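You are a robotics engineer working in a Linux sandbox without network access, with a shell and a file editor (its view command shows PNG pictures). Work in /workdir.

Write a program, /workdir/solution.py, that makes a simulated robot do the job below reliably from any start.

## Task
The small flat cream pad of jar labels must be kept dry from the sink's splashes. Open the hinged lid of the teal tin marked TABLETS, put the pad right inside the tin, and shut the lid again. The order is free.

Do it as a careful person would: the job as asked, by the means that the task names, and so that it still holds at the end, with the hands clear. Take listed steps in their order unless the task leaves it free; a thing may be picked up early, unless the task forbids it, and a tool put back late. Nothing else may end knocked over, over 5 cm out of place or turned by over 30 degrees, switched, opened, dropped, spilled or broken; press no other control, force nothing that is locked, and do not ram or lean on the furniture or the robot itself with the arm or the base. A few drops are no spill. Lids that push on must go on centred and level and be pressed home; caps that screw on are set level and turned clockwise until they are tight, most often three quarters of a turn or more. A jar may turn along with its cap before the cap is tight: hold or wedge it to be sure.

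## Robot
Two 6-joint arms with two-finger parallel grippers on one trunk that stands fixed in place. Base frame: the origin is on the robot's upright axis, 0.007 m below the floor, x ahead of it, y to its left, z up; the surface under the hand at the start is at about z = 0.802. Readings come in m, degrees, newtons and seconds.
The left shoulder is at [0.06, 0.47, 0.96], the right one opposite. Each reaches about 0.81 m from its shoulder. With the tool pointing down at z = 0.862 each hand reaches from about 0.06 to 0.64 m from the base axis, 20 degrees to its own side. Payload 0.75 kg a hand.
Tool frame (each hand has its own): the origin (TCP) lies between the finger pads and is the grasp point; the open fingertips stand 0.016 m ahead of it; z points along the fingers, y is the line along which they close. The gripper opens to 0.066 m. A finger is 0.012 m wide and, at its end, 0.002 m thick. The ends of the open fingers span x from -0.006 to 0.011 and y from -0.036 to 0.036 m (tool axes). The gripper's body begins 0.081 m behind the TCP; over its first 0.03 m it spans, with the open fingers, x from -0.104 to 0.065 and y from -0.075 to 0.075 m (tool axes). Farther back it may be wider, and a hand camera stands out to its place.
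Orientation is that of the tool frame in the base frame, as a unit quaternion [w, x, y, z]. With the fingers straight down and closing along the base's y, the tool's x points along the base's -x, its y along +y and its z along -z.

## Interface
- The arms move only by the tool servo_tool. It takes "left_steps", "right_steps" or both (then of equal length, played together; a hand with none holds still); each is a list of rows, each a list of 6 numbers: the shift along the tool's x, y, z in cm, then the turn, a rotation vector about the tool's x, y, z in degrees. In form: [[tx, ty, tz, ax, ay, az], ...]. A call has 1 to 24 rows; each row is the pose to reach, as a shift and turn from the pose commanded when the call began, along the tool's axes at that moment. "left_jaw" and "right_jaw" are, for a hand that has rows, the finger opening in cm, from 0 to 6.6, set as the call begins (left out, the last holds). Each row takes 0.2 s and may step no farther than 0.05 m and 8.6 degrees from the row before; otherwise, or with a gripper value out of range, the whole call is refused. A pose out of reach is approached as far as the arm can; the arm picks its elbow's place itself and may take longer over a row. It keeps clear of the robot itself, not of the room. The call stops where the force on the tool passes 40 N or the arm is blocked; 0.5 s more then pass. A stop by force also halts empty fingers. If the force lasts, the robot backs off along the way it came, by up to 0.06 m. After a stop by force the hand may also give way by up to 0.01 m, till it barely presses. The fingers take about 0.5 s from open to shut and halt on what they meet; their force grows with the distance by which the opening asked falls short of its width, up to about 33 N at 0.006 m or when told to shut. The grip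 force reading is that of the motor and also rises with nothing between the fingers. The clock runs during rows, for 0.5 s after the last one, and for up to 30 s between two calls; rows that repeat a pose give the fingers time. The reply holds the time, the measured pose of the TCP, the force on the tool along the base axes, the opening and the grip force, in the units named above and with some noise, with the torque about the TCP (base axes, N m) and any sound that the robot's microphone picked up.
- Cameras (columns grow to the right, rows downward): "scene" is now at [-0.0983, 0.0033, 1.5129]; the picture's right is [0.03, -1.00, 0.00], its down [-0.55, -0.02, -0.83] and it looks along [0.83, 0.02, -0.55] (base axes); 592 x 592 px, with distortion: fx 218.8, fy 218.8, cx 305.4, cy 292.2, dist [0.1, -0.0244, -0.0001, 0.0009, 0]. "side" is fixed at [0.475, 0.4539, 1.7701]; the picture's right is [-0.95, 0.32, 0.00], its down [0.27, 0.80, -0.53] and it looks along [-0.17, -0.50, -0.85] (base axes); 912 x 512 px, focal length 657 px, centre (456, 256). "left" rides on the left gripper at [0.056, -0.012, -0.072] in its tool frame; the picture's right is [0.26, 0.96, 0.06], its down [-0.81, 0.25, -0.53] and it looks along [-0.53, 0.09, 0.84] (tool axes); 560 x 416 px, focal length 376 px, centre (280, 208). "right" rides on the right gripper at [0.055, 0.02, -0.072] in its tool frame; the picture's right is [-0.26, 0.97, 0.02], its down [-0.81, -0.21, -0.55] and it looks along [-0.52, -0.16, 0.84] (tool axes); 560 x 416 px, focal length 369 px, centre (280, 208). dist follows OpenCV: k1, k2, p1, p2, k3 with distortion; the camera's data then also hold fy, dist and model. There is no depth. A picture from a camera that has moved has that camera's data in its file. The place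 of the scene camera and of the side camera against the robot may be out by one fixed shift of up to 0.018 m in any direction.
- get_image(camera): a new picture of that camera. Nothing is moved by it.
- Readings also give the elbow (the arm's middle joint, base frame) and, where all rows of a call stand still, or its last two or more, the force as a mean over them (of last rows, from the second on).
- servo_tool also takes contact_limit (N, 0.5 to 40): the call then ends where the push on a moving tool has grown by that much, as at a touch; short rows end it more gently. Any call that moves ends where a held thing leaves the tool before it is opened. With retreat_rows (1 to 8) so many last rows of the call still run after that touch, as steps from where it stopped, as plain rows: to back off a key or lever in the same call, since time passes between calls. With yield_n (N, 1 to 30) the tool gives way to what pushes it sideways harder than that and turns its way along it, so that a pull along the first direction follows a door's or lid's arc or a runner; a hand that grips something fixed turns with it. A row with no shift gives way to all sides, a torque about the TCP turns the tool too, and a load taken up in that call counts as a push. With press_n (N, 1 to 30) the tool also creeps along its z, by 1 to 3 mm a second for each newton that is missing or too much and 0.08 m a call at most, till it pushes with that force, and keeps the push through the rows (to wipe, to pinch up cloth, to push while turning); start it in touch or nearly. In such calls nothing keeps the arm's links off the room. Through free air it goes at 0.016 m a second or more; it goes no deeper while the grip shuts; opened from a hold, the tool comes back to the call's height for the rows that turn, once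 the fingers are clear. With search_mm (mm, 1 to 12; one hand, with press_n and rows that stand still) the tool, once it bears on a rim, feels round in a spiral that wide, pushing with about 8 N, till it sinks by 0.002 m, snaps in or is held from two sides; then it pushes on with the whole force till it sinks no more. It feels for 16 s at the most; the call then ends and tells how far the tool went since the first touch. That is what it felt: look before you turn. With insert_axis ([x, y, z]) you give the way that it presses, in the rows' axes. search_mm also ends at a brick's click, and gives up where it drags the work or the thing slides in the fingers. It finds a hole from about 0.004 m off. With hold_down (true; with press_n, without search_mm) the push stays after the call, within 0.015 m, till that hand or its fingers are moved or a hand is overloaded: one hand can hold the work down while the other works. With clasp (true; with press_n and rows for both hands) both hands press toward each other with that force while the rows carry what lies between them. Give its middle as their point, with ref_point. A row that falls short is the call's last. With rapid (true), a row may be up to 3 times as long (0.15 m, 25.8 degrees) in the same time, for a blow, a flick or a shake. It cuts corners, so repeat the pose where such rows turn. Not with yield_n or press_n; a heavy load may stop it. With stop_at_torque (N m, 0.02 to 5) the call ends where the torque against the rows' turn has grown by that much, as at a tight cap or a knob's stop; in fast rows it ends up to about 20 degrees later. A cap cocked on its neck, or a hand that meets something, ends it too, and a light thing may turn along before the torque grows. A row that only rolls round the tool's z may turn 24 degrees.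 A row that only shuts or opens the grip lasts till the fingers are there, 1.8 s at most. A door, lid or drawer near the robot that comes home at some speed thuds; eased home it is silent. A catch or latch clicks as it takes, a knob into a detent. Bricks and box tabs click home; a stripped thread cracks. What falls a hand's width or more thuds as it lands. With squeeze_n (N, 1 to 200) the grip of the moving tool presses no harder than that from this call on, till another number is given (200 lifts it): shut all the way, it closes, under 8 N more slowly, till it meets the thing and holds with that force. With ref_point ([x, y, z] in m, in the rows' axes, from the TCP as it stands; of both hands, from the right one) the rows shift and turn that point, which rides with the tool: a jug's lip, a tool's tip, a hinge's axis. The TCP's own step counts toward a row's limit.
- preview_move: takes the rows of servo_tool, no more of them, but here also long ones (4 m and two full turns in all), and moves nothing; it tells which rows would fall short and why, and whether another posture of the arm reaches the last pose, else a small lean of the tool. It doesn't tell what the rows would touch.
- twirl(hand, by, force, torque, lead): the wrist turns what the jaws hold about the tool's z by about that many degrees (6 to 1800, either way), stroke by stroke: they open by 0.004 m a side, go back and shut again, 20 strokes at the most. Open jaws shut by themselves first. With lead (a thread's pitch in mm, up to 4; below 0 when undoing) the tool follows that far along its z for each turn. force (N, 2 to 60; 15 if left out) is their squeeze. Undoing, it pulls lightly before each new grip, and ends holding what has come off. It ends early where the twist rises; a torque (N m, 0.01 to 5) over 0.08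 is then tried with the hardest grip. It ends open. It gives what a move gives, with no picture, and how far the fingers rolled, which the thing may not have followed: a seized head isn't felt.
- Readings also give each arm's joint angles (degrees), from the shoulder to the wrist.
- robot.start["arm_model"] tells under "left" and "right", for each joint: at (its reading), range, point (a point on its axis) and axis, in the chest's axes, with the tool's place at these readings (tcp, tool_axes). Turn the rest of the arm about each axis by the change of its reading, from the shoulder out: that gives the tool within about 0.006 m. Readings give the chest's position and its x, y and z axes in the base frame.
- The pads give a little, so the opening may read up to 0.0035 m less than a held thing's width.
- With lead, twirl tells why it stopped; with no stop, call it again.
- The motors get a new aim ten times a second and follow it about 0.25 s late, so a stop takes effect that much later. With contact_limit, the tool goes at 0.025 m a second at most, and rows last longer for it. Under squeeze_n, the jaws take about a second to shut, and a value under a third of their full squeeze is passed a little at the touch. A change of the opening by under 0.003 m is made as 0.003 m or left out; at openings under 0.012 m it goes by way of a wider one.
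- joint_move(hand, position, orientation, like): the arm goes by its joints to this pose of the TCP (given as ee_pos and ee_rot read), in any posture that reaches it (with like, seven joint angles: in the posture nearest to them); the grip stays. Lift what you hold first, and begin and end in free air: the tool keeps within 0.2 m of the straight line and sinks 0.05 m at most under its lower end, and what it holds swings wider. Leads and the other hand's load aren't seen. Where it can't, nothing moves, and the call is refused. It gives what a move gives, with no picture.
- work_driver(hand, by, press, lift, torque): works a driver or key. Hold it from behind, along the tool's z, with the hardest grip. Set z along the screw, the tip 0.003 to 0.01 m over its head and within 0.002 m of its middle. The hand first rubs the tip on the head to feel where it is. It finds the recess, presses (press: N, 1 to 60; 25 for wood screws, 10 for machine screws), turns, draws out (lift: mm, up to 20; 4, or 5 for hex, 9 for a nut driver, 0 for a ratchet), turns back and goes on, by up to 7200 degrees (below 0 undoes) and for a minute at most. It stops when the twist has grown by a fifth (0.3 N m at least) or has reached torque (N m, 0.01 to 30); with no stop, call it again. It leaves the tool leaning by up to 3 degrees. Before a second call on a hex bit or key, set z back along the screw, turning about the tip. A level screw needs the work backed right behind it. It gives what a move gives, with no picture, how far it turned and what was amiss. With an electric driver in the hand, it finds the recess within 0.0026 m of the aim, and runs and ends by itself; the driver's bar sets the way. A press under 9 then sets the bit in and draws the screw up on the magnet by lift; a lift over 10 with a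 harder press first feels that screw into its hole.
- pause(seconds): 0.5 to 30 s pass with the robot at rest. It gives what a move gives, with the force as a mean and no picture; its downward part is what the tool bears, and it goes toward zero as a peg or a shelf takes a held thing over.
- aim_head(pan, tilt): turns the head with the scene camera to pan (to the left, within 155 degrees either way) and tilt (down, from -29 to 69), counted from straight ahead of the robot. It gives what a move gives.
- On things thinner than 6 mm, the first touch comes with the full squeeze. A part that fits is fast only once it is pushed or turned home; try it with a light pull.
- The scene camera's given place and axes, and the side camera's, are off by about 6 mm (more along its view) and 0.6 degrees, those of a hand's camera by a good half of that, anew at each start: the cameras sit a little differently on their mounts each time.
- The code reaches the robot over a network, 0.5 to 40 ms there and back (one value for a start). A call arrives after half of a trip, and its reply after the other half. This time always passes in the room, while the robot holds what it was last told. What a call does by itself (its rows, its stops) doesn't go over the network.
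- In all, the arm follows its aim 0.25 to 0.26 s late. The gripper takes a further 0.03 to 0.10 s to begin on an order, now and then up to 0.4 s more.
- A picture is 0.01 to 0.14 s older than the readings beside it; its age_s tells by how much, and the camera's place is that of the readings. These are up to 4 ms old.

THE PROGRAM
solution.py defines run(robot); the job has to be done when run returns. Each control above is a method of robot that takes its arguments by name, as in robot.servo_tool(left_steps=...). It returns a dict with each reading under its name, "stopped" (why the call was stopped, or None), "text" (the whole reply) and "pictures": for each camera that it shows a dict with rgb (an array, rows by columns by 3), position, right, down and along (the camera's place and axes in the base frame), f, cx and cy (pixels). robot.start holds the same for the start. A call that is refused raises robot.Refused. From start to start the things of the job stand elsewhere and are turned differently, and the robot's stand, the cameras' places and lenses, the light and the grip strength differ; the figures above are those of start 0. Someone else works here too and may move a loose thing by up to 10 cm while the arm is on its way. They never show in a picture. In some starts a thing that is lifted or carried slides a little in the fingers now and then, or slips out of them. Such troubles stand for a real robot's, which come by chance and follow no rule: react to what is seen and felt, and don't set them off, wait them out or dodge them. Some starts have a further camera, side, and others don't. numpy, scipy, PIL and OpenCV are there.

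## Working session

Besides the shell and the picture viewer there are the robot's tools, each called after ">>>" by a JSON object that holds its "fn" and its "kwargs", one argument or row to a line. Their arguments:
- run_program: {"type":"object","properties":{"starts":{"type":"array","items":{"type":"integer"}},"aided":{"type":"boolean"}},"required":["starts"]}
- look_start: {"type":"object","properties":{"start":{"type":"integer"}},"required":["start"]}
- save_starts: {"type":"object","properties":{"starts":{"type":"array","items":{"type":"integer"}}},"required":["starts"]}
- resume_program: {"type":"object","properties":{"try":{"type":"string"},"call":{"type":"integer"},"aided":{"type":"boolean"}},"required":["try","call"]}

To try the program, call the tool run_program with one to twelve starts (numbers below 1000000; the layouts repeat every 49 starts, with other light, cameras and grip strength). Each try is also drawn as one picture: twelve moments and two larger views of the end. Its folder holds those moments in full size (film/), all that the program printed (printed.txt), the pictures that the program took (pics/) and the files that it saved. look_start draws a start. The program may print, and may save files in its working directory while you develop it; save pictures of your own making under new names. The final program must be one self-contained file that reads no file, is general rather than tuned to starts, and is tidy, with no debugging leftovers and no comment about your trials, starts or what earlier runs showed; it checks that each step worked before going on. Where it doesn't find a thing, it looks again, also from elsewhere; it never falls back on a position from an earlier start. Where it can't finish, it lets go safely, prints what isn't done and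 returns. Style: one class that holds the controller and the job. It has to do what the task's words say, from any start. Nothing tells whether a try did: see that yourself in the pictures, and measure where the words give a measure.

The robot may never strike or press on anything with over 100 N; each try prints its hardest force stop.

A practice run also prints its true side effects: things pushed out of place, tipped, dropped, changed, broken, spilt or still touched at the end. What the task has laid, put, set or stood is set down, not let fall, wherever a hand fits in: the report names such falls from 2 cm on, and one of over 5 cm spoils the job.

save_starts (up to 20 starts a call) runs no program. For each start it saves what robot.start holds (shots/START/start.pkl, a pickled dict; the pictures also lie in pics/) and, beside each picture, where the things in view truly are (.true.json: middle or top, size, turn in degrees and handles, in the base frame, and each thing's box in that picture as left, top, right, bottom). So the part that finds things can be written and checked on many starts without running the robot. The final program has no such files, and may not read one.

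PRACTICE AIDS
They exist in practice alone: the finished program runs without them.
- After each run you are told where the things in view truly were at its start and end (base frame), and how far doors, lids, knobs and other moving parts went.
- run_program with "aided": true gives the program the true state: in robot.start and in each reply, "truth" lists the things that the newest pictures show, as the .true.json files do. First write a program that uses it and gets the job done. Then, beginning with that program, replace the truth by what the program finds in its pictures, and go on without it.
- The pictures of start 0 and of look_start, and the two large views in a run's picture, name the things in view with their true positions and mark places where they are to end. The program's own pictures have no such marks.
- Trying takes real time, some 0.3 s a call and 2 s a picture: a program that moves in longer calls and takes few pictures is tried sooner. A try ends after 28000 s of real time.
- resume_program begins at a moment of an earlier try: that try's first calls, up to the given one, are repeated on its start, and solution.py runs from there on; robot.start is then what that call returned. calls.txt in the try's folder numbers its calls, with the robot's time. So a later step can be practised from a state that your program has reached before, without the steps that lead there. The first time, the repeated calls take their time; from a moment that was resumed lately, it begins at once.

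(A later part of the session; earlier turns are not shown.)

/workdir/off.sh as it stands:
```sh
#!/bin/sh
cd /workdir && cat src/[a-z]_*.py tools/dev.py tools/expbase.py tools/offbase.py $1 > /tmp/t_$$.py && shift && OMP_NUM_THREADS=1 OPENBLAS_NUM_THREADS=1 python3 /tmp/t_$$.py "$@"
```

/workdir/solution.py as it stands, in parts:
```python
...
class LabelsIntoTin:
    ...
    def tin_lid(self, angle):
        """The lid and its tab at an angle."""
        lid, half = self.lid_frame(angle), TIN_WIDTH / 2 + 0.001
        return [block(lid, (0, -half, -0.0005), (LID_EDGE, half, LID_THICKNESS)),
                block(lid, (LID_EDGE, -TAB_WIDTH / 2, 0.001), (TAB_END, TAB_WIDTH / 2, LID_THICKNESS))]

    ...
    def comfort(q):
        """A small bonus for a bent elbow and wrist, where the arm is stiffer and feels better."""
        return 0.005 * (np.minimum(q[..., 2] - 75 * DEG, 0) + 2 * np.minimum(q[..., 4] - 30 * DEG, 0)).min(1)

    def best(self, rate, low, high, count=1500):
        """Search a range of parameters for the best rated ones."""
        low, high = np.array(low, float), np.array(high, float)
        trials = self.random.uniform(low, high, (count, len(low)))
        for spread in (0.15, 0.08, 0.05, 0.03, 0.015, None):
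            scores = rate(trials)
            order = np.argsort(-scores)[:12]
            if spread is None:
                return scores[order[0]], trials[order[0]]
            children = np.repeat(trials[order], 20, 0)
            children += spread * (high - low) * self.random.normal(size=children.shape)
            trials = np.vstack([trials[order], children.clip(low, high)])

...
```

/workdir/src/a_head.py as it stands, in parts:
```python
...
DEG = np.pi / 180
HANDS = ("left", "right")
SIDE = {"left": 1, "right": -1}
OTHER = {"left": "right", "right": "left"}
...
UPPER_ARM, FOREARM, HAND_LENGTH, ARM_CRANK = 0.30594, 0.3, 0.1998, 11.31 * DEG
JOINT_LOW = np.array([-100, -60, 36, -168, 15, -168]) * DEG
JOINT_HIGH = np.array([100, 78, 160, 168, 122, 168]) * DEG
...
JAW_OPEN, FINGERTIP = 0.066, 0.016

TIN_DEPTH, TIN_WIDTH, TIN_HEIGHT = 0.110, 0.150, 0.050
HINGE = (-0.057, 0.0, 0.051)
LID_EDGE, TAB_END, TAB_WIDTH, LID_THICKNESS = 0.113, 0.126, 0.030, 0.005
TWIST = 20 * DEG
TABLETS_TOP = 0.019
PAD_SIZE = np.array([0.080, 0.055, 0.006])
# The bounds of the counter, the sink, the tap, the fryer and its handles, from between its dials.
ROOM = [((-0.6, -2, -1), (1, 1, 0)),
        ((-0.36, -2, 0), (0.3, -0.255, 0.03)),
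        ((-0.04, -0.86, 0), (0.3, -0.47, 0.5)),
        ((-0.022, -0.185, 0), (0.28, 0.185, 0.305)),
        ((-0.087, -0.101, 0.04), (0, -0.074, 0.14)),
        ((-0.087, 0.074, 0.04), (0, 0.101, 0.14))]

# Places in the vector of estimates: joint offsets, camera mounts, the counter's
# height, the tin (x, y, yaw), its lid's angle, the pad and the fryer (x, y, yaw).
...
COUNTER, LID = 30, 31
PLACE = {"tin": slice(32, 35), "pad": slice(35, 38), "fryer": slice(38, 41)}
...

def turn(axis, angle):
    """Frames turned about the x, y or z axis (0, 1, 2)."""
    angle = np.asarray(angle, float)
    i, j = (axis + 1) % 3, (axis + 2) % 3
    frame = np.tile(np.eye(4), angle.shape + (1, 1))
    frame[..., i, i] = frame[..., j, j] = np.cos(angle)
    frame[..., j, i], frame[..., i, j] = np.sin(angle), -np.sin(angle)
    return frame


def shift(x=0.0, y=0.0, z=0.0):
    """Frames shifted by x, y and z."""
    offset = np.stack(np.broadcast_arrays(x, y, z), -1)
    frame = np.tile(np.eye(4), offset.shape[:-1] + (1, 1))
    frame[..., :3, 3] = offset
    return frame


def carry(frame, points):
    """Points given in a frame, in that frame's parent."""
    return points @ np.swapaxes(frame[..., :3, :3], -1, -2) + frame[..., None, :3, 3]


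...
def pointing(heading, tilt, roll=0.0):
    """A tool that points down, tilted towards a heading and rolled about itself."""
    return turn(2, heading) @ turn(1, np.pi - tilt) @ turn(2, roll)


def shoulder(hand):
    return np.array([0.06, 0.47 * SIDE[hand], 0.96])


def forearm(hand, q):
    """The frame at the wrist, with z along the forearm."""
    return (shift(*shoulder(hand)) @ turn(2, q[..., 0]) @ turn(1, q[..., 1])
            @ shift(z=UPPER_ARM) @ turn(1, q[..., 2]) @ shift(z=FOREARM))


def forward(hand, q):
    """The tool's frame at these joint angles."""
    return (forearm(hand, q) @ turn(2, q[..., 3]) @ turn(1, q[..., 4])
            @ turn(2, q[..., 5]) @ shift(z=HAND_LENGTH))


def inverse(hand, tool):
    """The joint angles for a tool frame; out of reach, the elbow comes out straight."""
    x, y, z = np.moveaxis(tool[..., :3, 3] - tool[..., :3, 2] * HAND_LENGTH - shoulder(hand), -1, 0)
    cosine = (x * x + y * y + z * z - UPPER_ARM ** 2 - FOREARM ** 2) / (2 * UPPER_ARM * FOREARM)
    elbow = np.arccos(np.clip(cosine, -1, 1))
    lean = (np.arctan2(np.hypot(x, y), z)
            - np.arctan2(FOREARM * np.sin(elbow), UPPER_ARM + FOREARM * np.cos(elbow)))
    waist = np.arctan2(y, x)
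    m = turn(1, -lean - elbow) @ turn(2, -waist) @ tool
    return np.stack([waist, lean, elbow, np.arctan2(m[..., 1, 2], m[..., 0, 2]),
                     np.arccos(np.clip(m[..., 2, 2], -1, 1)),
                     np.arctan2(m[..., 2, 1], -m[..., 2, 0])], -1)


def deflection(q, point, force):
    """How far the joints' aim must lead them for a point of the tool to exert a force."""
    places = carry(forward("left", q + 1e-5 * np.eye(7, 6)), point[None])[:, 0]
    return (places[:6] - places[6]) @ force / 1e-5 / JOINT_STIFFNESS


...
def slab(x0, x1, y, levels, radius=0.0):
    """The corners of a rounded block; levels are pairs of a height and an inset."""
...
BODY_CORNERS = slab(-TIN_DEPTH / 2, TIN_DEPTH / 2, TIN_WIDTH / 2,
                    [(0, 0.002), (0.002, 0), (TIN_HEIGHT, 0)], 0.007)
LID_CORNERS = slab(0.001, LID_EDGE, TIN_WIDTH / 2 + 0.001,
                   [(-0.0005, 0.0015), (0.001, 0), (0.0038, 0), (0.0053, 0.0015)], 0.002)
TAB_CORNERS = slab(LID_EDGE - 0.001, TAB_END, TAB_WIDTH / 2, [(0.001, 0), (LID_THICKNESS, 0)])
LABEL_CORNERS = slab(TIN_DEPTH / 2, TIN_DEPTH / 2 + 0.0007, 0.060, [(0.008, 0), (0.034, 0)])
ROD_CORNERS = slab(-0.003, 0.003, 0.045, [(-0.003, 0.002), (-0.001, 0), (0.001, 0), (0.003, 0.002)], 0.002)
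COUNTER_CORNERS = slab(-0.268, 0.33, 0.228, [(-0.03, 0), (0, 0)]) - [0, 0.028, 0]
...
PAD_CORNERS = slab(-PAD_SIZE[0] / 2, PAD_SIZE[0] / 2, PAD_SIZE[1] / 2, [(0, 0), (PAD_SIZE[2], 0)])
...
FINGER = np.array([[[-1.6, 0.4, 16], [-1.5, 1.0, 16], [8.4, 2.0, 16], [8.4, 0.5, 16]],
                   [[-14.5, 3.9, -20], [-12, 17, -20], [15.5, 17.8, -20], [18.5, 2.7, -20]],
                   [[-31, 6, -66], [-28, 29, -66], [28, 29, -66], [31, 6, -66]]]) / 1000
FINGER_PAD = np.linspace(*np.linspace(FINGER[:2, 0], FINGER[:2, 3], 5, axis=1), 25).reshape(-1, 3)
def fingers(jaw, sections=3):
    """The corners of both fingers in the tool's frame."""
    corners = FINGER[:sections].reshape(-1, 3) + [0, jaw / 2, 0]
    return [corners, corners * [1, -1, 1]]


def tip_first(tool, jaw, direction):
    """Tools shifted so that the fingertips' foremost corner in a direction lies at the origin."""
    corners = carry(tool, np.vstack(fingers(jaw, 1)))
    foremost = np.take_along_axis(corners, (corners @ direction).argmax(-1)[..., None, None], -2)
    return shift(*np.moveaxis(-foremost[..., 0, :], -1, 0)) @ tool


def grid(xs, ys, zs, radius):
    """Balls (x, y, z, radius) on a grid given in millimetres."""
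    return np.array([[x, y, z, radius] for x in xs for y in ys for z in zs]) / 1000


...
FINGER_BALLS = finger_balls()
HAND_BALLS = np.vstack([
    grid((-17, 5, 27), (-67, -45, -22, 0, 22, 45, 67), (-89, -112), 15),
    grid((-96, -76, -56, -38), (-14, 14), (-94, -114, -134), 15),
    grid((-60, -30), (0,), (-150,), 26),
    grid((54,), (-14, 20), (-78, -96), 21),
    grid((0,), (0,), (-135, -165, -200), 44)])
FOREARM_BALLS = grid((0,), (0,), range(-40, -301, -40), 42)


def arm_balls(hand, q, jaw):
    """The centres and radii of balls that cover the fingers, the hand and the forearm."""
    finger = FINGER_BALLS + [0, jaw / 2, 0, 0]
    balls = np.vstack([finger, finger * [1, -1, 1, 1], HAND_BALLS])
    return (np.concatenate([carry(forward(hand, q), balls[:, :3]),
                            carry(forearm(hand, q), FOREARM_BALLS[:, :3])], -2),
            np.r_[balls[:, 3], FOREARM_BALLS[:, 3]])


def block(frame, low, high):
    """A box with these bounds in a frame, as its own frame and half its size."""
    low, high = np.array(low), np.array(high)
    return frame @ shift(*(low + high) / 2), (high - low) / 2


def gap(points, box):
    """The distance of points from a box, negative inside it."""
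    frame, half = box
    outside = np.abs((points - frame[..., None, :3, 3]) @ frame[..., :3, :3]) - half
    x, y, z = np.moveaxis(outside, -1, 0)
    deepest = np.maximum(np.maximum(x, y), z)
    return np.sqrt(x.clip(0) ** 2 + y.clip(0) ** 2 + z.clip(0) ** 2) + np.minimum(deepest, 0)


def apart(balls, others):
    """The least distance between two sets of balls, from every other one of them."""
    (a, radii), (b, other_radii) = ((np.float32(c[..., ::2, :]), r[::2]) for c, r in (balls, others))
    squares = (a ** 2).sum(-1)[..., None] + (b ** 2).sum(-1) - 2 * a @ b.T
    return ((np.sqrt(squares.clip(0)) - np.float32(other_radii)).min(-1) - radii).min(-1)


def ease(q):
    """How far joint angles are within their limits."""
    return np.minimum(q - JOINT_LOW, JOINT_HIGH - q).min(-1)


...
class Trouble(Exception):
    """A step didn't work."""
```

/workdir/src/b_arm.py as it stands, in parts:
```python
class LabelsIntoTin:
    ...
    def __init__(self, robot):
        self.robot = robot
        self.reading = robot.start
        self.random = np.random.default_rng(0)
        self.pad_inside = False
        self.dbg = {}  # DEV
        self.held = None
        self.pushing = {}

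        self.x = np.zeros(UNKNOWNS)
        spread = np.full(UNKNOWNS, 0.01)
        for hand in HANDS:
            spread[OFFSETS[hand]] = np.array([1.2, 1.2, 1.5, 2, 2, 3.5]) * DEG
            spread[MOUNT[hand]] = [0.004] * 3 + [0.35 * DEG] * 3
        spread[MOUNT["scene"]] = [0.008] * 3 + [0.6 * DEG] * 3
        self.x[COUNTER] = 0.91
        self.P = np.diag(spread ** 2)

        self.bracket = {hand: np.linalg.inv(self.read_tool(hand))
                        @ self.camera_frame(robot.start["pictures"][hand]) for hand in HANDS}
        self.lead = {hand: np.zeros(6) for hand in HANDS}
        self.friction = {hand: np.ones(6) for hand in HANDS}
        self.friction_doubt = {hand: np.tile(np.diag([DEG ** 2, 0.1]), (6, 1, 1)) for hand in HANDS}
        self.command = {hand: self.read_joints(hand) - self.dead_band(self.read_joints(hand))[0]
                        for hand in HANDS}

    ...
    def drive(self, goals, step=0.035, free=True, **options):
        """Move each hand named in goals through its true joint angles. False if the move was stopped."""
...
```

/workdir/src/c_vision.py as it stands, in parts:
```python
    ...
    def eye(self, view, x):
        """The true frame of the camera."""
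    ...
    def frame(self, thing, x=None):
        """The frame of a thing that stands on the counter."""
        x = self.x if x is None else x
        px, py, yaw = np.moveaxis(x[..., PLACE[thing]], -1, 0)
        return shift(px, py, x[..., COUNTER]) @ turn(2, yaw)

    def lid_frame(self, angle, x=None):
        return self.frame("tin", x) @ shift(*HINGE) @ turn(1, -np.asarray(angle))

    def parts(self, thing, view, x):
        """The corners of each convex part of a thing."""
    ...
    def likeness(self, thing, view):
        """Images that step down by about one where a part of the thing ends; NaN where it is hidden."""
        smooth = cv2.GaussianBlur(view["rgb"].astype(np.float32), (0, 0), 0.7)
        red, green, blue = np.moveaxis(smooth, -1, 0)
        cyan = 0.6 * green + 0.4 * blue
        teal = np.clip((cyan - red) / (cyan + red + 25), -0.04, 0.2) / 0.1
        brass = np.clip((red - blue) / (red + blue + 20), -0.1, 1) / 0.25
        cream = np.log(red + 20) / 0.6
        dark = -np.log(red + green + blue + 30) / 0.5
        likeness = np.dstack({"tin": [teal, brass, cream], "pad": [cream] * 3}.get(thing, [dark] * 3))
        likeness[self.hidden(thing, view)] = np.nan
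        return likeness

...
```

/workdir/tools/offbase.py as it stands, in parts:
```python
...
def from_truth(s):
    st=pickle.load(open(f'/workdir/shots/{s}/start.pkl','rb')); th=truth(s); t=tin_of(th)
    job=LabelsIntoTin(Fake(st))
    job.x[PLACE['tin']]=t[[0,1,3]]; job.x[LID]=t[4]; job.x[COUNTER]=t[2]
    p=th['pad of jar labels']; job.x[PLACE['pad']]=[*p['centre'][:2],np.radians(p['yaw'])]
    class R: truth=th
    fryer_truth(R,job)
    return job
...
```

View /workdir/v/a.png

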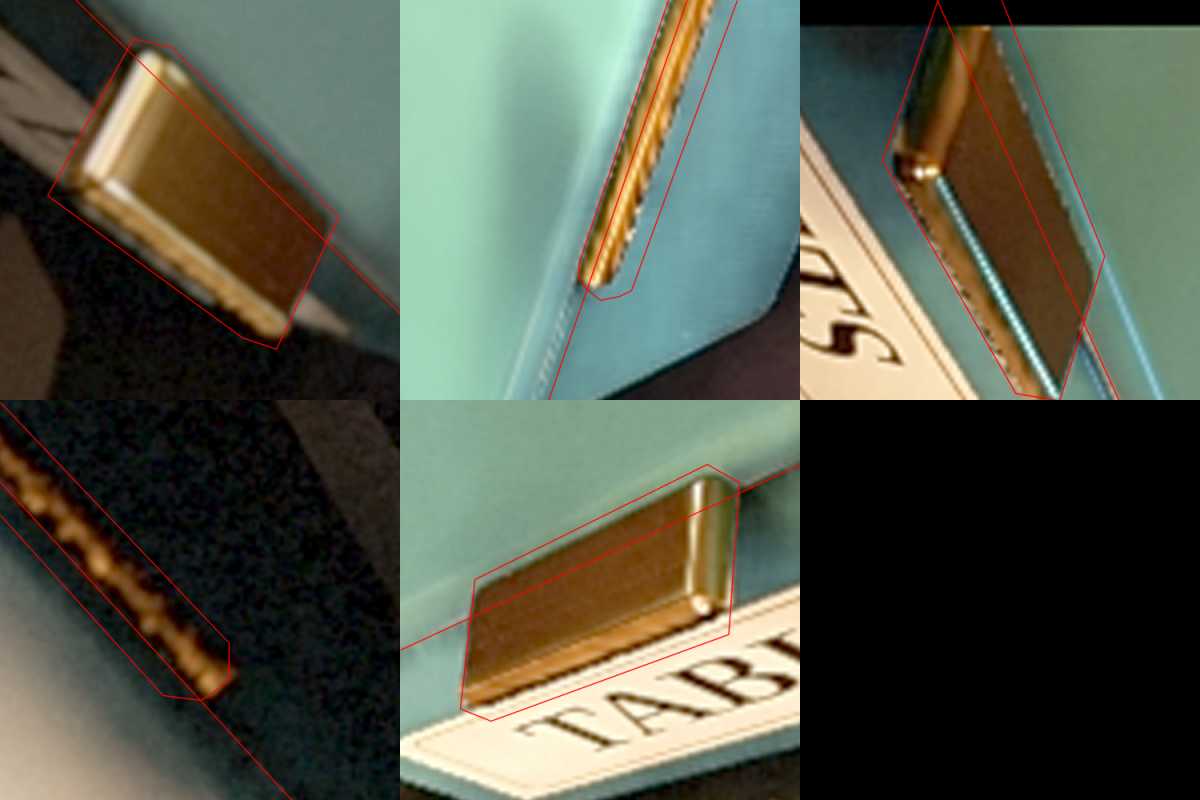

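```bash
cd /workdir && python3 - <<'E'
import re
s=open('src/a_head.py').read()
s=s.replace('''TAB_CORNERS = slab(LID_EDGE - 0.001, TAB_END, TAB_WIDTH / 2, [(0.001, 0), (LID_THICKNESS, 0)])''',
'''TAB_CORNERS = slab(LID_EDGE - 0.001, TAB_END, TAB_WIDTH / 2,
                   [(0.001, 0.001), (0.002, 0), (0.0035, 0), (0.0045, 0.001)], 0.0015)''')
s=s.replace('''ROD_CORNERS = slab(-0.003, 0.003, 0.045, [(-0.003, 0.002), (-0.001, 0), (0.001, 0), (0.003, 0.002)], 0.002)''',
'''ROD_CORNERS = slab(-0.002, 0.0015, 0.045, [(-0.0015, 0.001), (-0.0005, 0), (0.001, 0), (0.002, 0.001)], 0.001)''')
s=s.replace('''def tip_first(tool, jaw, direction):
    """Tools shifted so that the fingertips' foremost corner in a direction lies at the origin."""
    corners = carry(tool, np.vstack(fingers(jaw, 1)))
    foremost = np.take_along_axis(corners, (corners @ direction).argmax(-1)[..., None, None], -2)
    return shift(*np.moveaxis(-foremost[..., 0, :], -1, 0)) @ tool
''','''def lowest(points, axis=2):
    """The point that lies least far along an axis."""
    return np.take_along_axis(points, points[..., axis].argmin(-1)[..., None, None], -2)[..., 0, :]


def mirrored(points, side):
    """A finger's points on the tool's positive or negative side."""
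    return points * np.stack(np.broadcast_arrays(1, side, 1), -1)[..., None, :]


def standing(tool):
    """Tools shifted so that the fingertips' lowest corners lie either side of the origin."""
    return shift(*columns(-lowest(carry(tool, FINGER[0] * [1, 0, 1])))) @ tool
''')
s=s.replace('''def turn(axis, angle):''','''def columns(array):
    """An array split along its last axis."""
    return np.moveaxis(array, -1, 0)


def turn(axis, angle):''')
s=s.replace("np.moveaxis(tool[..., :3, 3] - tool[..., :3, 2] * HAND_LENGTH - shoulder(hand), -1, 0)","columns(tool[..., :3, 3] - tool[..., :3, 2] * HAND_LENGTH - shoulder(hand))")
s=s.replace('''def arm_balls(hand, q, jaw):
    """The centres and radii of balls that cover the fingers, the hand and the forearm."""
    finger = FINGER_BALLS + [0, jaw / 2, 0, 0]
    balls = np.vstack([finger, finger * [1, -1, 1, 1], HAND_BALLS])
''','''def arm_balls(hand, q, jaw, pad=None):
    """The centres and radii of balls that cover the fingers, the hand, a held pad and the forearm."""
    finger = FINGER_BALLS + [0, jaw / 2, 0, 0]
    balls = np.vstack([finger, finger * [1, -1, 1, 1], HAND_BALLS])
    if pad is not None:
        balls = np.vstack([balls, np.c_[carry(pad, PAD_BALLS[:, :3]), PAD_BALLS[:, 3]]])
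''')
s=s.replace('''FOREARM_BALLS = grid((0,), (0,), range(-40, -301, -40), 42)
''','''FOREARM_BALLS = grid((0,), (0,), range(-40, -301, -40), 42)
PAD_BALLS = grid((-36, -18, 18, 36), (-23, 0, 23), (3,), 6)
''')
s=s.replace('''    frame, half = box
    outside = np.abs((points - frame[..., None, :3, 3]) @ frame[..., :3, :3]) - half
    x, y, z = np.moveaxis(outside, -1, 0)
    deepest = np.maximum(np.maximum(x, y), z)
    return np.sqrt(x.clip(0) ** 2 + y.clip(0) ** 2 + z.clip(0) ** 2) + np.minimum(deepest, 0)
''','''    into, half = np.float32(np.linalg.inv(box[0]))[..., :3, :], np.float32(box[1])
    local = into[..., :3] @ np.swapaxes(np.float32(points), -1, -2) + into[..., 3:]
    outside = np.abs(local) - half[:, None]
    return np.sqrt((np.maximum(outside, 0) ** 2).sum(-2)) + np.minimum(outside.max(-2), 0)


def clearance(balls, boxes):
    """The least distance between balls and boxes."""
    centres, radii = map(np.float32, balls)
    return np.min([(gap(centres, box) - radii).min(-1) for box in boxes], 0)
''')
s=s.replace('''        ((-0.087, 0.074, 0.04), (0, 0.101, 0.14))]
''','''        ((-0.087, 0.074, 0.04), (0, 0.101, 0.14))]
TRUNK = (-0.4, -0.3, 0), (0.05, 0.3, 1.7)
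''')
open('src/a_head.py','w').write(s)
s=open('src/c_vision.py').read()
s=s.replace("np.moveaxis(x[..., PLACE[thing]], -1, 0)","columns(x[..., PLACE[thing]])").replace("np.moveaxis(smooth, -1, 0)","columns(smooth)")
open('src/c_vision.py','w').write(s)
s=open('src/b_arm.py').read()
s=s.replace("self.held = None","self.held = {}")
open('src/b_arm.py','w').write(s)
E
cat > src/d_plan.py <<'E'

    # ---------------------------------------------------------------- planning

    def room(self):
        """The counter, the sink, the space left to the tap, the fryer, its two handles and the trunk."""
        return [block(self.frame("fryer"), *bounds) for bounds in ROOM] + [block(np.eye(4), *TRUNK)]

    def loose_pad(self):
        """The pad while it lies on the counter."""
        lying = not (self.held or self.pad_inside)
        return [block(self.frame("pad"), PAD_CORNERS.min(0), PAD_CORNERS.max(0))] * lying

    def tin_body(self):
        return [block(self.frame("tin"), BODY_CORNERS.min(0), BODY_CORNERS.max(0))]

    def tin_walls(self):
        x, y = TIN_DEPTH / 2, TIN_WIDTH / 2
        return [block(self.frame("tin") @ turn(2, angle), low, (x, y, TIN_HEIGHT))
                for angle in (0, np.pi) for low in ((x - TIN_WALL, -y, 0), (-x, y - TIN_WALL, 0))]

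    def tin_lid(self, angle):
        """The lid and its tab at an angle."""
        return [block(self.lid_frame(angle), part.min(0), part.max(0)) for part in (LID_CORNERS, TAB_CORNERS)]

    def tin(self):
        return self.tin_body() + self.tin_lid(self.x[LID])

    def space(self, hand, q, jaw, boxes, other=None):
        """How far an arm keeps from the room, the given boxes and the other arm."""
        balls = arm_balls(hand, q, jaw, self.held.get(hand))
        others = arm_balls(OTHER[hand], home(OTHER[hand]) if other is None else other, JAW_OPEN)
        return np.minimum(clearance(balls, self.room() + boxes), apart(balls, others) - 0.015)

    def margin(self, hand, q, jaw, boxes, other=None, wanted=0.01):
        """What the worst of some poses (trials by poses) lacks of the wanted space or of the joints' range."""
        margin = 0.1 * ease(q).min(1) - 0.1 * (np.abs(np.diff(q, axis=1)) > np.pi / 2).any((1, 2))
        usable = margin > 0
        lack = (self.space(hand, q[usable], jaw, boxes, other) - wanted).clip(None, 0)
        margin[usable] = np.minimum(margin[usable] - 0.008, 0) + lack.min(1) + 0.2 * lack.mean(1)
        margin[~usable] -= 0.06
        return margin

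    @staticmethod
    def comfort(q):
        """A small bonus for a bent elbow and wrist, where the arm is stiffer and feels better."""
        return 0.005 * (np.minimum(q[..., 2] - 75 * DEG, 0) + 2 * np.minimum(q[..., 4] - 30 * DEG, 0)).min(1)

    def best(self, rate, low, high, count=1500, enough=np.inf):
        """Search a range of parameters for the best rated ones."""
        low, high = np.array(low, float), np.array(high, float)
        trials = self.random.uniform(low, high, (count, len(low)))
        for spread in (0.15, 0.1, 0.07, 0.05, 0.03, 0.02, 0.012, None):
            scores = rate(trials)
            order = np.argsort(-scores)[:12]
            if spread is None or scores[order[0]] > enough:
                return scores[order[0]], trials[order[0]]
            children = np.repeat(trials[order], min(20, count // 12), 0)
            children += spread * (high - low) * self.random.normal(size=children.shape)
            trials = np.vstack([trials[order], children.clip(low, high)])

    def route(self, hand, start, goal, wanted):
        """A short joint path that keeps clear of everything, by the wanted space where its ends allow it."""
        def space(q):
            return self.space(hand, q, self.jaw(hand), self.tin() + self.loose_pad(), self.joints(OTHER[hand]))

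        def paths(p):
            path = start + (goal - start) * np.c_[0 * p[:, 0], p[:, :2], 0 * p[:, 0] + 1][..., None]
            path[:, 1:3, :3] += p[:, 2:].reshape(-1, 2, 3)
            path[:, 1:3] = path[:, 1:3].clip(JOINT_LOW, JOINT_HIGH)
            return path

        def poses(path):
            return np.concatenate([np.linspace(path[:, i], path[:, i + 1], count, False, axis=1)
                                   for i, count in enumerate((7, 14, 7))], 1)

        def rate(p):
            q = poses(paths(p))
            tips = forward(hand, q)[..., :3, 3]
            way = np.linalg.norm(tips[:, :, None] - forward(hand, ends)[:, :3, 3], axis=-1)
            lack = (space(q) - np.minimum((at_ends + 0.2 * way).min(-1), wanted)).clip(None, 0)
            detour = np.linalg.norm(np.diff(tips, axis=1), axis=-1).sum(1) - way[:, 0, 1]
            return lack.min(1) + lack.mean(1) - 0.02 * detour

        ends = np.array([start, goal])
        at_ends, p = space(ends), np.r_[0.25, 0.75, np.zeros(6)]
        if rate(p[None])[0] < -0.003:
            p = self.best(rate, [0, 0.7] + [-0.4] * 6, [0.3, 1] + [0.4] * 6, 120, -0.003)[1]
        path = paths(p[None])
        if space(poses(path)).min() < min(0.004, at_ends.min() - 0.003):
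            raise Trouble(f"the {hand} arm found no free way")
        return path[0, 1:]

    def travel(self, hand, goal, wanted=0.025):
        """Take an arm through free air to joint angles."""
        for _ in range(3):
            path = self.route(hand, self.joints(hand), goal, wanted)
            arrived = self.drive({hand: path}, 0.02 if hand in self.held else 0.035)
            self.check_grip(hand)
            if arrived:
                return
        raise Trouble(f"the {hand} arm was stopped on its way")

    def viewpoint(self, hand, thing, near):
        """Joint angles near the given ones at which the hand's camera sees all of a thing."""
        corners = np.vstack(self.parts(thing, None, self.x)[:2])
        middle = (corners.min(0) + corners.max(0)) / 2
        reach = 0.16 + np.linalg.norm(corners - middle, axis=1).max()
        screens = self.room()[3:] + self.tin_walls() + self.tin_lid(self.x[LID])

        def joints(p):
            eyes = shift(*middle) @ pointing(*p.T[:3]) @ shift(z=-reach * p[:, 3]) @ turn(0, -10 * DEG)
            return inverse(hand, eyes @ np.linalg.inv(self.bracket[hand]))[:, None], eyes[:, None, :3, 3]

        def rate(p):
            q, eyes = joints(p)
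            score = self.margin(hand, q, JAW_OPEN, self.tin(), self.joints(OTHER[hand]), 0.05)
            if thing == "pad":
                rays = np.linspace(corners[4:], eyes, 30, axis=2)
                score -= 0.05 * (clearance((rays, 0.003), screens) < 0).mean(1)
            return score - 0.004 * np.linalg.norm(q[:, 0] - near, axis=1) - 0.01 * p[:, 3]

        steep = (0, 0.7) if thing == "pad" else (0.4, 1.05)
        p = self.best(rate, [-np.pi, steep[0], -np.pi, 1], [np.pi, steep[1], np.pi, 1.6], 600)[1]
        return joints(p[None])[0][0, 0].clip(JOINT_LOW, JOINT_HIGH)
E
cat > src/e_lid.py <<'E'

    # ---------------------------------------------------------------- the catch

    @staticmethod
    def lever(p, twist):
        """Tools twisted about the lower fingertip's foremost corner, and how far they rise under the tab."""
        flip, sense, heading, slope, roll, across = columns(p)
        flip, sense = np.copysign(1, flip), np.copysign(1, sense)
        tool = turn(0, sense * twist) @ pointing(np.pi + heading, np.pi / 2 - slope, flip * np.pi / 2 + roll)
        pad = carry(tool, mirrored(FINGER_PAD + [0, JAW_OPEN / 2, 0], -flip))
        corner = lowest(pad, 0)
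        x, y, z = columns(pad - corner[..., None, :])
        covered = (x < TAB_END - LID_EDGE + 0.001) & (np.abs(y + across[..., None]) < TAB_WIDTH / 2)
        return shift(y=across) @ shift(*columns(-corner)) @ tool, np.where(covered, z, -0.01).max(-1)

    def prying(self, p, twist=0.0):
        """Tools whose lower finger lies under the tab, with its tip on the front wall."""
        height = HINGE[2] + 0.001 - self.lever(p, 0)[1]
        return self.frame("tin") @ shift(TIN_DEPTH / 2, 0, height) @ self.lever(p, twist)[0]

    def plan_pry(self, hand):
        def rate(p):
            tool, twisted = shift(z=-0.007) @ self.prying(p), self.prying(p, TWIST)
            q = inverse(hand, np.stack([tool @ shift(z=-0.04), tool, twisted, shift(z=0.025) @ twisted], 1))
            rubbing = clearance(arm_balls(hand, q[:, 1:3], JAW_OPEN), self.tin_body()).min(1)
            low, high = self.lever(p, 0)[1], self.lever(p, TWIST)[1]
            return (self.margin(hand, q, JAW_OPEN, self.loose_pad()) + self.comfort(q)
                    + 3 * np.minimum(rubbing, 0) + 3 * np.minimum(high - low - 0.005, 0)
                    - 0.5 * np.abs(low - 0.004) - 0.2 * np.abs(p[:, 5]))

        return self.best(rate, [-1, -1, -1.25, 0, -0.5, -0.012], [1, 1, 1.25, 0.7, 0.5, 0.012], 800)

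    def holding(self, p):
        """Tools with one fingertip on the lid by the hinge and the other finger behind the tin."""
        across, heading, tilt, roll, jaw = columns(p)
        tool = pointing(heading, tilt, roll)
        ahead = np.copysign(1, tool[..., 0, 1] + tool[..., 2, 1])
        finger = carry(shift(y=jaw / 2), FINGER_BALLS[:, :3])
        front, rear = (carry(tool, mirrored(finger, side)) for side in (ahead, -ahead))
        foot, hook = lowest(front), lowest(rear)
        edge = np.where(rear[..., 2] < foot[..., 2:] + 0.001, rear[..., 0], -0.1).max(-1)
        corner = np.stack([edge, (foot + hook)[..., 1] / 2, foot[..., 2]], -1)
        return (self.lid_frame(0) @ shift(0.001, across, LID_THICKNESS) @ shift(*columns(-corner)) @ tool,
                foot - corner, hook - corner)

    def plan_hold(self, hand, other):
        def rate(p):
            tool, foot, hook = self.holding(p)
            q = inverse(hand, np.stack([tool, self.beside(tool, -0.014, 0.004), self.beside(tool, -0.014, 0.035)], 1))
            fit = (np.abs(foot[:, 0] - 0.011) + np.abs(hook[:, 2] + 0.011)
                   + 0.3 * np.abs(hook[:, 0]) + 0.1 * np.abs(hook[:, 1]))
            return (self.margin(hand, q, 0.03, self.loose_pad(), other) + 2 * self.comfort(q)
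                    - 0.1 * np.abs(p[:, 0]) - fit)

        return self.best(rate, [-0.035, -2.4, 0, -np.pi, 0.012], [0.035, 2.4, 1.2, np.pi, 0.04])

    def beside(self, tool, ahead, up):
        """Tools shifted towards the tin's front and upward."""
        return shift(*self.frame("tin")[:3, :3] @ [ahead, 0, up]) @ tool

    # ---------------------------------------------------------------- the lid

    def swinging(self, p, first, last):
        """Tools on the way in, at the lid as one finger swings it, and on the way out; and the lid's angles."""
        share = np.linspace(0, 1, 10)
        angle, sense = first + share * (last - first), np.sign(last - first)
        flip, reach, across, slack = columns(p[:, None, :4])
        flip = np.copysign(1, flip)
        deeper = np.clip((angle - first - 8 * DEG) / (18 * DEG), 0, 1) if sense > 0 else 1
        tip = (shift(reach + deeper * (reach.clip(0, 0.098) - reach),
                     across + deeper * (across.clip(-0.06, 0.06) - across))
               @ turn(1, angle) @ pointing(*columns(p[:, None, 4:7] + share[:, None] * p[:, None, 7:]))
               @ shift(*-FINGER[0].mean(0) * [1, 0, 1]))
        finger = carry(tip, mirrored(FINGER_BALLS[:, :3], flip))
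        rise = np.where(under_lid(finger) > -0.002, sense * finger[..., 2], 0).max(-1)
        face = 0 if sense > 0 else LID_THICKNESS
        tools = shift(z=face - sense * rise) @ tip @ shift(y=-flip * JAW_OPEN / 2)
        inside, away = shift(z=-sense * slack) @ tools[:, :1], shift(z=-sense * 0.015) @ tools[:, -1:]
        way_in = shift(*columns(-inside[..., :2, 2] * np.array([[0.035], [0.012]]))) @ inside
        angle = np.r_[[first] * 3, angle, last]
        return self.lid_frame(angle) @ np.concatenate([way_in, inside, tools, away], 1), angle

    def plan_swing(self, hand, first, last):
        def rate(p):
            tools, angle = self.swinging(p, first, last)
            q = inverse(hand, tools)
            angle[3:-1] += np.sign(last - first) * 6 * DEG
            boxes = self.tin_body() + self.tin_lid(angle) + self.loose_pad()
            wanted = np.r_[0.01, [0.004] * 3, [0.008] * 10]
            return (self.margin(hand, q, JAW_OPEN, boxes, wanted=wanted) + 0.5 * self.comfort(q)
                    + 2 * np.minimum(under_lid(p[:, 1:3]) - 0.008, 0)
                    + 0.05 * np.minimum(p[:, 1] - 0.098, 0) - 0.0005 * np.abs(p[:, 7:]).sum(1))

        return self.best(rate, [-1, 0.06, -0.07, 0.003, -np.pi, 0, -np.pi, -0.7, -0.7, -0.7],
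                         [1, 0.12, 0.07, 0.02, np.pi, 1.6, np.pi, 0.7, 0.7, 0.7], 2500)

    def pressing(self, p, angle=0.0):
        """Tools whose shut fingertips stand on the lid."""
        reach, across, heading, tilt, roll = columns(p)
        return (self.lid_frame(angle) @ shift(reach, across, LID_THICKNESS) @ turn(1, angle)
                @ standing(pointing(heading, tilt, roll)))

    def plan_press(self, hand):
        def rate(p):
            q = inverse(hand, shift(z=np.array([0, 0.04])) @ self.pressing(p)[:, None])
            return (self.margin(hand, q, 0, self.loose_pad()) + 2 * self.comfort(q)
                    + 0.1 * (p[:, 0] - 0.098) - 0.03 * np.abs(p[:, 1]) - 0.003 * p[:, 3] ** 2)

        return self.best(rate, [0.06, -0.06, -np.pi, 0, -np.pi], [0.098, 0.06, np.pi, 1.1, np.pi], 800)
E
cat > src/f_pad.py <<'E'

    # ---------------------------------------------------------------- the pad

    @staticmethod
    def grasping(p):
        """Tools, in the pad's frame, that take it across its width."""
        flip, tilt, along = columns(p)
        return shift(along) @ standing(pointing(0, tilt, np.pi * (flip > 0)))

    @staticmethod
    def above(tool, way):
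        """Tools drawn back from the pad, upward and along their fingers."""
        return shift(z=0.6 * way) @ tool @ shift(z=-0.5 * way)

    def laying(self, p):
        """Frames of the pad just above the tablets."""
        x, y, yaw, pitch = columns(p)
        height = TABLETS_TOP + 0.003 + PAD_SIZE[0] / 2 * np.abs(np.sin(pitch))
        return self.frame("tin") @ shift(x, y, height) @ turn(2, yaw) @ turn(1, pitch)

    def rate_grasp(self, hand, pad, p):
        q = inverse(hand, self.above((pad @ self.grasping(p))[:, None], np.array([0.01, 0.05])))
        return (self.margin(hand, q, JAW_OPEN, self.tin(), wanted=0.008) + 0.3 * self.comfort(q)
                - 0.002 * p[:, 1] ** 4 - 0.1 * np.abs(p[:, 2]))

    def rate_laying(self, hand, grasp, p):
        pad = self.laying(p)
        q = inverse(hand, shift(z=np.array([0, 0.025, 0.055])) @ (pad @ grasp)[:, None])
        corners = np.abs(carry(np.linalg.inv(self.frame("tin")) @ pad, PAD_CORNERS))[..., :2]
        inside = ([TIN_DEPTH / 2, TIN_WIDTH / 2] - corners).min((1, 2)) - TIN_WALL
        return (self.margin(hand, q, JAW_OPEN, self.tin_walls() + self.tin_lid(self.x[LID]), wanted=0.008)
                + 0.3 * self.comfort(q) + np.minimum(inside - 0.008, 0) + 0.1 * np.minimum(inside - 0.02, 0)
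                - 0.01 * p[:, 3] ** 2)

    def plan_transfer(self, hand):
        def rate(p):
            return (self.rate_grasp(hand, self.frame("pad"), p[:, :3])
                    + self.rate_laying(hand, self.grasping(p[:, :3]), p[:, 3:]))

        return self.best(rate, -np.r_[GRASP_RANGE, LAYING_RANGE], np.r_[GRASP_RANGE, LAYING_RANGE], 4000)
E
python3 - <<'E'
s=open('/workdir/src/a_head.py').read()
s=s.replace("TIN_DEPTH, TIN_WIDTH, TIN_HEIGHT = 0.110, 0.150, 0.050","TIN_DEPTH, TIN_WIDTH, TIN_HEIGHT, TIN_WALL = 0.110, 0.150, 0.050, 0.003")
s=s.replace('''PAD_SIZE = np.array([0.080, 0.055, 0.006])
''','''PAD_SIZE = np.array([0.080, 0.055, 0.006])
GRASP_RANGE, LAYING_RANGE = np.array([1, 1.0, 0.015]), np.array([0.02, 0.04, np.pi, 0.3])
''')
s=s.replace('''def deflection(''','''def home(hand):
    """Joint angles that keep an arm clear of the counter and out of the head's view of it."""
    return inverse(hand, shift(0.25, 0.45 * SIDE[hand], 1.16) @ pointing(0, 0))


def deflection(''')
s=s.replace('''def ease(q):''','''def under_lid(points):
    """How far points in the lid's frame lie within the outline of the lid and its tab."""
    x, y = points[..., 0], np.abs(points[..., 1])
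    return np.maximum(np.minimum(LID_EDGE - x, TIN_WIDTH / 2 - y), np.minimum(TAB_END - x, TAB_WIDTH / 2 - y))


def ease(q):''')
open('/workdir/src/a_head.py','w').write(s)
E
cat > /tmp/o.py <<'E'
for s in range(int(sys.argv[1]),49,2):
    job=from_truth(s); job.joints=home; t0=time.time(); o='%2d %4.0f lid %2.0f'%(s,(job.x[34]/DEG+180)%360-180,job.x[LID]/DEG)
    I=lambda v:'/'.join('%.0f'%(1e3*a) for a in v)
    if job.x[LID]<.02:
        r=[]
        for h in HANDS:
            sc,p=job.plan_pry(h); s2,p2=job.plan_hold(OTHER[h],inverse(h,job.prying(p))); r.append((sc+s2,h[0],sc,s2))
        r=max(r); o+=' pry %s %-8s'%(r[1],I(r[2:])); job.x[LID]=12*DEG
    else: o+=' '*15
    o+=' open %-8s'%I([job.plan_swing(h,job.x[LID],95*DEG)[0] for h in HANDS]); job.x[LID]=95*DEG
    o+=' pad %-10s'%I([job.plan_transfer(h)[0] for h in HANDS]); job.pad_inside=True
    o+=' shut %-8s'%I([job.plan_swing(h,95*DEG,3*DEG)[0] for h in HANDS]); job.x[LID]=0
    o+=' press %-8s'%I([job.plan_press(h)[0] for h in HANDS])
    print(o,'%.0fs'%(time.time()-t0),flush=True)
E
(./off.sh /tmp/o.py 0 > /tmp/o0.txt 2>&1 &  ./off.sh /tmp/o.py 1 > /tmp/o1.txt 2>&1; wait); sort -n /tmp/o0.txt /tmp/o1.txt
```

```text
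 0   25 lid 12                open -0/-2    pad -12/-145   shut -0/-1    press -2/-6    12s
 1   33 lid -0 pry l -2/-0    open -0/-3    pad -15/-143   shut -0/-0    press -5/-2    13s
 2  -71 lid -0 pry r -2/-0    open -2/-0    pad -15/-93    shut -0/-1    press -1/-2    14s
 3 -109 lid  9                open -0/-0    pad -13/-126   shut -0/-0    press -6/-1    10s
 4  167 lid -0 pry l -1/-8    open -1/-0    pad -6/-128    shut -23/-0   press -5/-3    11s
 5    1 lid 14                open -2/-0    pad -21/-135   shut -2/-0    press -12/-2   10s
 6   21 lid -0 pry l -43/-1   open -0/-3    pad -23/-145   shut -0/-0    press -2/-7    12s
 7  -77 lid 11                open -3/-0    pad -22/-6     shut -1/-0    press -7/-1    10s
 8  -36 lid -0 pry r -7/-2    open -9/-0    pad -47/-73    shut -2/-0    press -12/-3   10s
 9  100 lid -0 pry l -0/-1    open -0/-0    pad -10/-136   shut -2/-0    press -3/-3    10s
10   94 lid -0 pry l -0/-1    open -0/-0    pad -6/-14     shut -1/-0    press -3/-5    11s
11  170 lid -0 pry l -0/-5    open -0/-0    pad -4/-63     shut -4/-0    press -2/-1    12s
12   94 lid  0 pry l -0/-2    open -0/-2    pad -2/-139    shut -0/-0    press -1/-7    12s
13   82 lid -0 pry l -0/-0    open -0/-1    pad -2/-136    shut -1/-0    press -2/-2    13s
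14  -66 lid -0 pry r -4/-1    open -2/-0    pad -21/-133   shut -0/-0    press -5/-3    11s
15 -172 lid  8                open -1/-0    pad -2/-126    shut -0/-0    press -1/-1    12s
16  126 lid  0 pry l -0/-4    open -0/-0    pad -2/-137    shut -1/-0    press -1/-6    11s
17 -169 lid 15                open -0/-0    pad -3/-126    shut -0/-0    press -2/-1    11s
18    3 lid 14                open -0/-0    pad -7/-131    shut -0/-0    press -1/-2    14s
19  161 lid 12                open -0/-0    pad -3/-43     shut -2/-0    press -2/-3    10s
20 -113 lid -0 pry r -0/-3    open -0/-0    pad -24/-126   shut -0/-1    press -5/-1    11s
21  133 lid 13                open -0/-0    pad -11/-129   shut -2/-0    press -1/-2    11s
22  -82 lid -0 pry r -4/-0    open -0/-0    pad -14/-128   shut -0/-1    press -2/-3    13s
23   93 lid 10                open -0/-2    pad -1/-137    shut -0/-0    press -1/-3    12s
24  153 lid -0 pry l -0/-4    open -0/-0    pad -1/-133    shut -1/-0    press -1/-4    14s
25 -137 lid -0 pry r -1/-0    open -0/-0    pad -4/-126    shut -0/-2    press -1/-1    14s
26  155 lid  0 pry l -0/-2    open -0/-0    pad -1/-130    shut -0/-0    press -0/-3    15s
27  -19 lid -0 pry r -40/-4   open -23/-0   pad -25/-135   shut -3/-0    press -13/-3   10s
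28   71 lid -0 pry l -3/-0    open -0/-1    pad -8/-141    shut -0/-0    press -4/-5    11s
29  -83 lid -0 pry r -1/-0    open -1/-0    pad -9/-127    shut -0/-1    press -1/-2    15s
30    7 lid  8                open -1/-0    pad -52/-29    shut -0/-0    press -4/-1    14s
31  109 lid -0 pry l -0/-2    open -0/-1    pad -1/-138    shut -0/-1    press -0/-7    13s
32  113 lid 15                open -0/-0    pad -2/-134    shut -0/-0    press -1/-4    10s
33  166 lid 15                open -0/-0    pad -2/-129    shut -1/-0    press -1/-2    10s
34  -99 lid  0 pry r -2/-3    open -1/-0    pad -14/-128   shut -0/-1    press -7/-4    10s
35 -150 lid 16                open -0/-1    pad -4/-127    shut -0/-2    press -2/-3    9s
36  -90 lid  8                open -5/-0    pad -11/-126   shut -0/-1    press -2/-1    11s
37 -178 lid -0 pry l -0/-5    open -0/-0    pad -3/-100    shut -0/-0    press -2/-1    13s
38  131 lid 14                open -1/-0    pad -77/-21    shut -126/-0  press -5/-4    6s
39  172 lid 15                open -0/-0    pad -2/-127    shut -1/-0    press -2/-1    10s
40 -175 lid 12                open -1/-0    pad -14/-127   shut -2/-0    press -6/-2    9s
41   78 lid 10                open -0/-1    pad -9/-139    shut -0/-0    press -2/-4    10s
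42 -156 lid -0 pry r -2/-27   open -0/-1    pad -32/-129   shut -0/-5    press -3/-5    12s
43 -137 lid  0 pry r -0/-1    open -0/-0    pad -10/-33    shut -0/-2    press -3/-1    14s
44 -115 lid -0 pry r -1/-1    open -0/-0    pad -10/-126   shut -0/-2    press -4/-2    13s
45 -152 lid  6                open -1/-1    pad -28/-127   shut -0/-2    press -3/-2    10s
46   98 lid -0 pry l -0/-2    open -0/-3    pad -4/-139    shut -0/-0    press -1/-7    12s
47  -35 lid -0 pry r -2/-1    open -11/-0   pad -21/-129   shut -2/-0    press -9/-1    14s
48 -162 lid -0 pry r -1/-1    open -0/-1    pad -1/-137    shut -0/-2    press -0/-5    16s
```

```bash
cd /workdir && cat > /tmp/o2.py <<'E'
for s in [0,1,2,3,5,6,7,8,9,14,20,21,22,27,30,34,36,38,40,42,43,44,45,47][int(sys.argv[1])::2]:
    job=from_truth(s); job.joints=home; job.x[LID]=95*DEG; job.comfort=lambda q:0; o='%2d %4.0f'%(s,(job.x[34]/DEG+180)%360-180)
    for h in HANDS:
        r=[]
        for fl in (-1,1):
            for t in (-1.1,-.85,-.6,-.3,0,.3,.6,.85,1.1):
                p=np.array([[fl,t,a] for a in np.linspace(-.025,.025,11)]); g=job.rate_grasp(h,job.frame('pad'),p)+.002*t**4+.09*abs(p[:,2]); p=p[g.argmax()]
                if g.max()>-.03 or (h=='right' and fl>0 and abs(t)==.6): l,pl=job.best(lambda pp: job.rate_laying(h,job.grasping(p),pp),-LAYING_RANGE,LAYING_RANGE,400); r.append((g.max(),l,fl,t,p[2],pl[3]))
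        b=max(r,key=lambda r:r[0]+r[1]); o+=' | %s best %3.0f %3.0f tilt %3.0f off %3.0f pitch %3.0f; max g %4.0f l %3.0f'%(h[0],b[0]*1e3,b[1]*1e3,b[3]/DEG,b[4]*1e3,b[5]/DEG,1e3*max(a[0] for a in r),1e3*max(a[1] for a in r))
    print(o,flush=True)
E
(./off.sh /tmp/o2.py 0 > /tmp/o0.txt 2>&1 &  ./off.sh /tmp/o2.py 1 > /tmp/o1.txt 2>&1; wait); sort -n /tmp/o0.txt /tmp/o1.txt
```

```text
    b=max(r,key=lambda r:r[0]+r[1]); o+=' | %s best %3.0f %3.0f tilt %3.0f off %3.0f pitch %3.0f; max g %4.0f l %3.0f'%(h[0],b[0]*1e3,b[1]*1e3,b[3]/DEG,b[4]*1e3,b[5]/DEG,1e3*max(a[0] for a in r),1e3*max(a[1] for a in r))
  File "/tmp/t_2691.py", line 1108, in <module>
 0   25 | l best  -0  -9 tilt  34 off   5 pitch -17; max g    0 l  -9 | r best -123 -25 tilt -34 off   0 pitch  11; max g -123 l -25
Traceback (most recent call last):
ValueError: max() iterable argument is empty
 1   33 | l best  -0  -5 tilt  49 off -25 pitch  16; max g   -0 l  -5 | r best -123 -18 tilt -34 off   0 pitch  17; max g -123 l -18
 2  -71 | l best  -0  -8 tilt  49 off -20 pitch  10; max g   -0 l  -8 | r best -123  -1 tilt -34 off   0 pitch   5; max g -123 l  -1
 3 -109 | l best   0 -11 tilt  49 off   0 pitch  -9; max g    0 l -11 | r best -123  -1 tilt  34 off   0 pitch   1; max g -123 l  -1
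 5    1 | l best   0 -24 tilt  49 off   0 pitch -17; max g    0 l -17 | r best -123 -10 tilt -34 off   0 pitch  15; max g -123 l -10
 6   21 | l best  -5 -15 tilt   0 off   0 pitch -17; max g   -5 l  -9 | r best -123 -25 tilt -34 off   0 pitch  10; max g -123 l -25
 7  -77 | l best  -1 -17 tilt  49 off -25 pitch -11; max g   -1 l -17 | r best  -1  -1 tilt  49 off -25 pitch  15; max g   -1 l  -1
 8  -36 | l best -23 -17 tilt  63 off -20 pitch  -5; max g  -23 l -17 | r best -123 -10 tilt -34 off   0 pitch  14; max g -123 l -10
 9  100 | l best   0 -11 tilt  34 off   0 pitch -15; max g    0 l -10 | r best -123 -10 tilt -34 off   0 pitch  16; max g -123 l -10
14  -66 | l best  -0 -17 tilt -49 off  15 pitch  13; max g   -0 l -17 | r best -123 -10 tilt -34 off   0 pitch  13; max g -123 l -10
20 -113 | l best -10 -11 tilt  34 off -25 pitch -10; max g  -10 l -10 | r best -123  -1 tilt  34 off   0 pitch   1; max g -123 l  -1
21  133 | l best -13  -2 tilt   0 off   5 pitch  17; max g  -13 l  -1 | r best -123  -6 tilt  34 off   0 pitch  14; max g -123 l  -6
22  -82 | l best  -0 -11 tilt  17 off  -5 pitch -17; max g    0 l  -5 | r best -123  -4 tilt -34 off   0 pitch  14; max g -123 l  -4
27  -19 | l best  -2 -38 tilt -49 off -25 pitch  17; max g    0 l -20 | r best -123 -10 tilt -34 off   0 pitch  15; max g -123 l -10
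30    7 | l best -30 -31 tilt -17 off -25 pitch  17; max g  -29 l -31 | r best -20  -8 tilt  34 off -15 pitch  11; max g  -20 l  -6
34  -99 | l best   0 -12 tilt  49 off   0 pitch -12; max g    0 l -12 | r best -123  -4 tilt -34 off   0 pitch  13; max g -123 l  -4
36  -90 | l best   0  -8 tilt  49 off   0 pitch  13; max g    0 l  -7 | r best -123  -1 tilt  34 off   0 pitch   1; max g -123 l  -1
40 -175 | l best   0 -11 tilt  34 off   0 pitch -17; max g    0 l -11 | r best -123  -1 tilt  34 off   0 pitch   1; max g -123 l  -1
43 -137 | l best  -0  -7 tilt  34 off  20 pitch -17; max g    0 l  -6 | r best -36  -1 tilt -34 off  25 pitch -10; max g  -36 l  -1
45 -152 | l best -15 -10 tilt  34 off   5 pitch  -8; max g  -15 l  -9 | r best -123  -1 tilt -34 off   0 pitch   1; max g -123 l  -1
```

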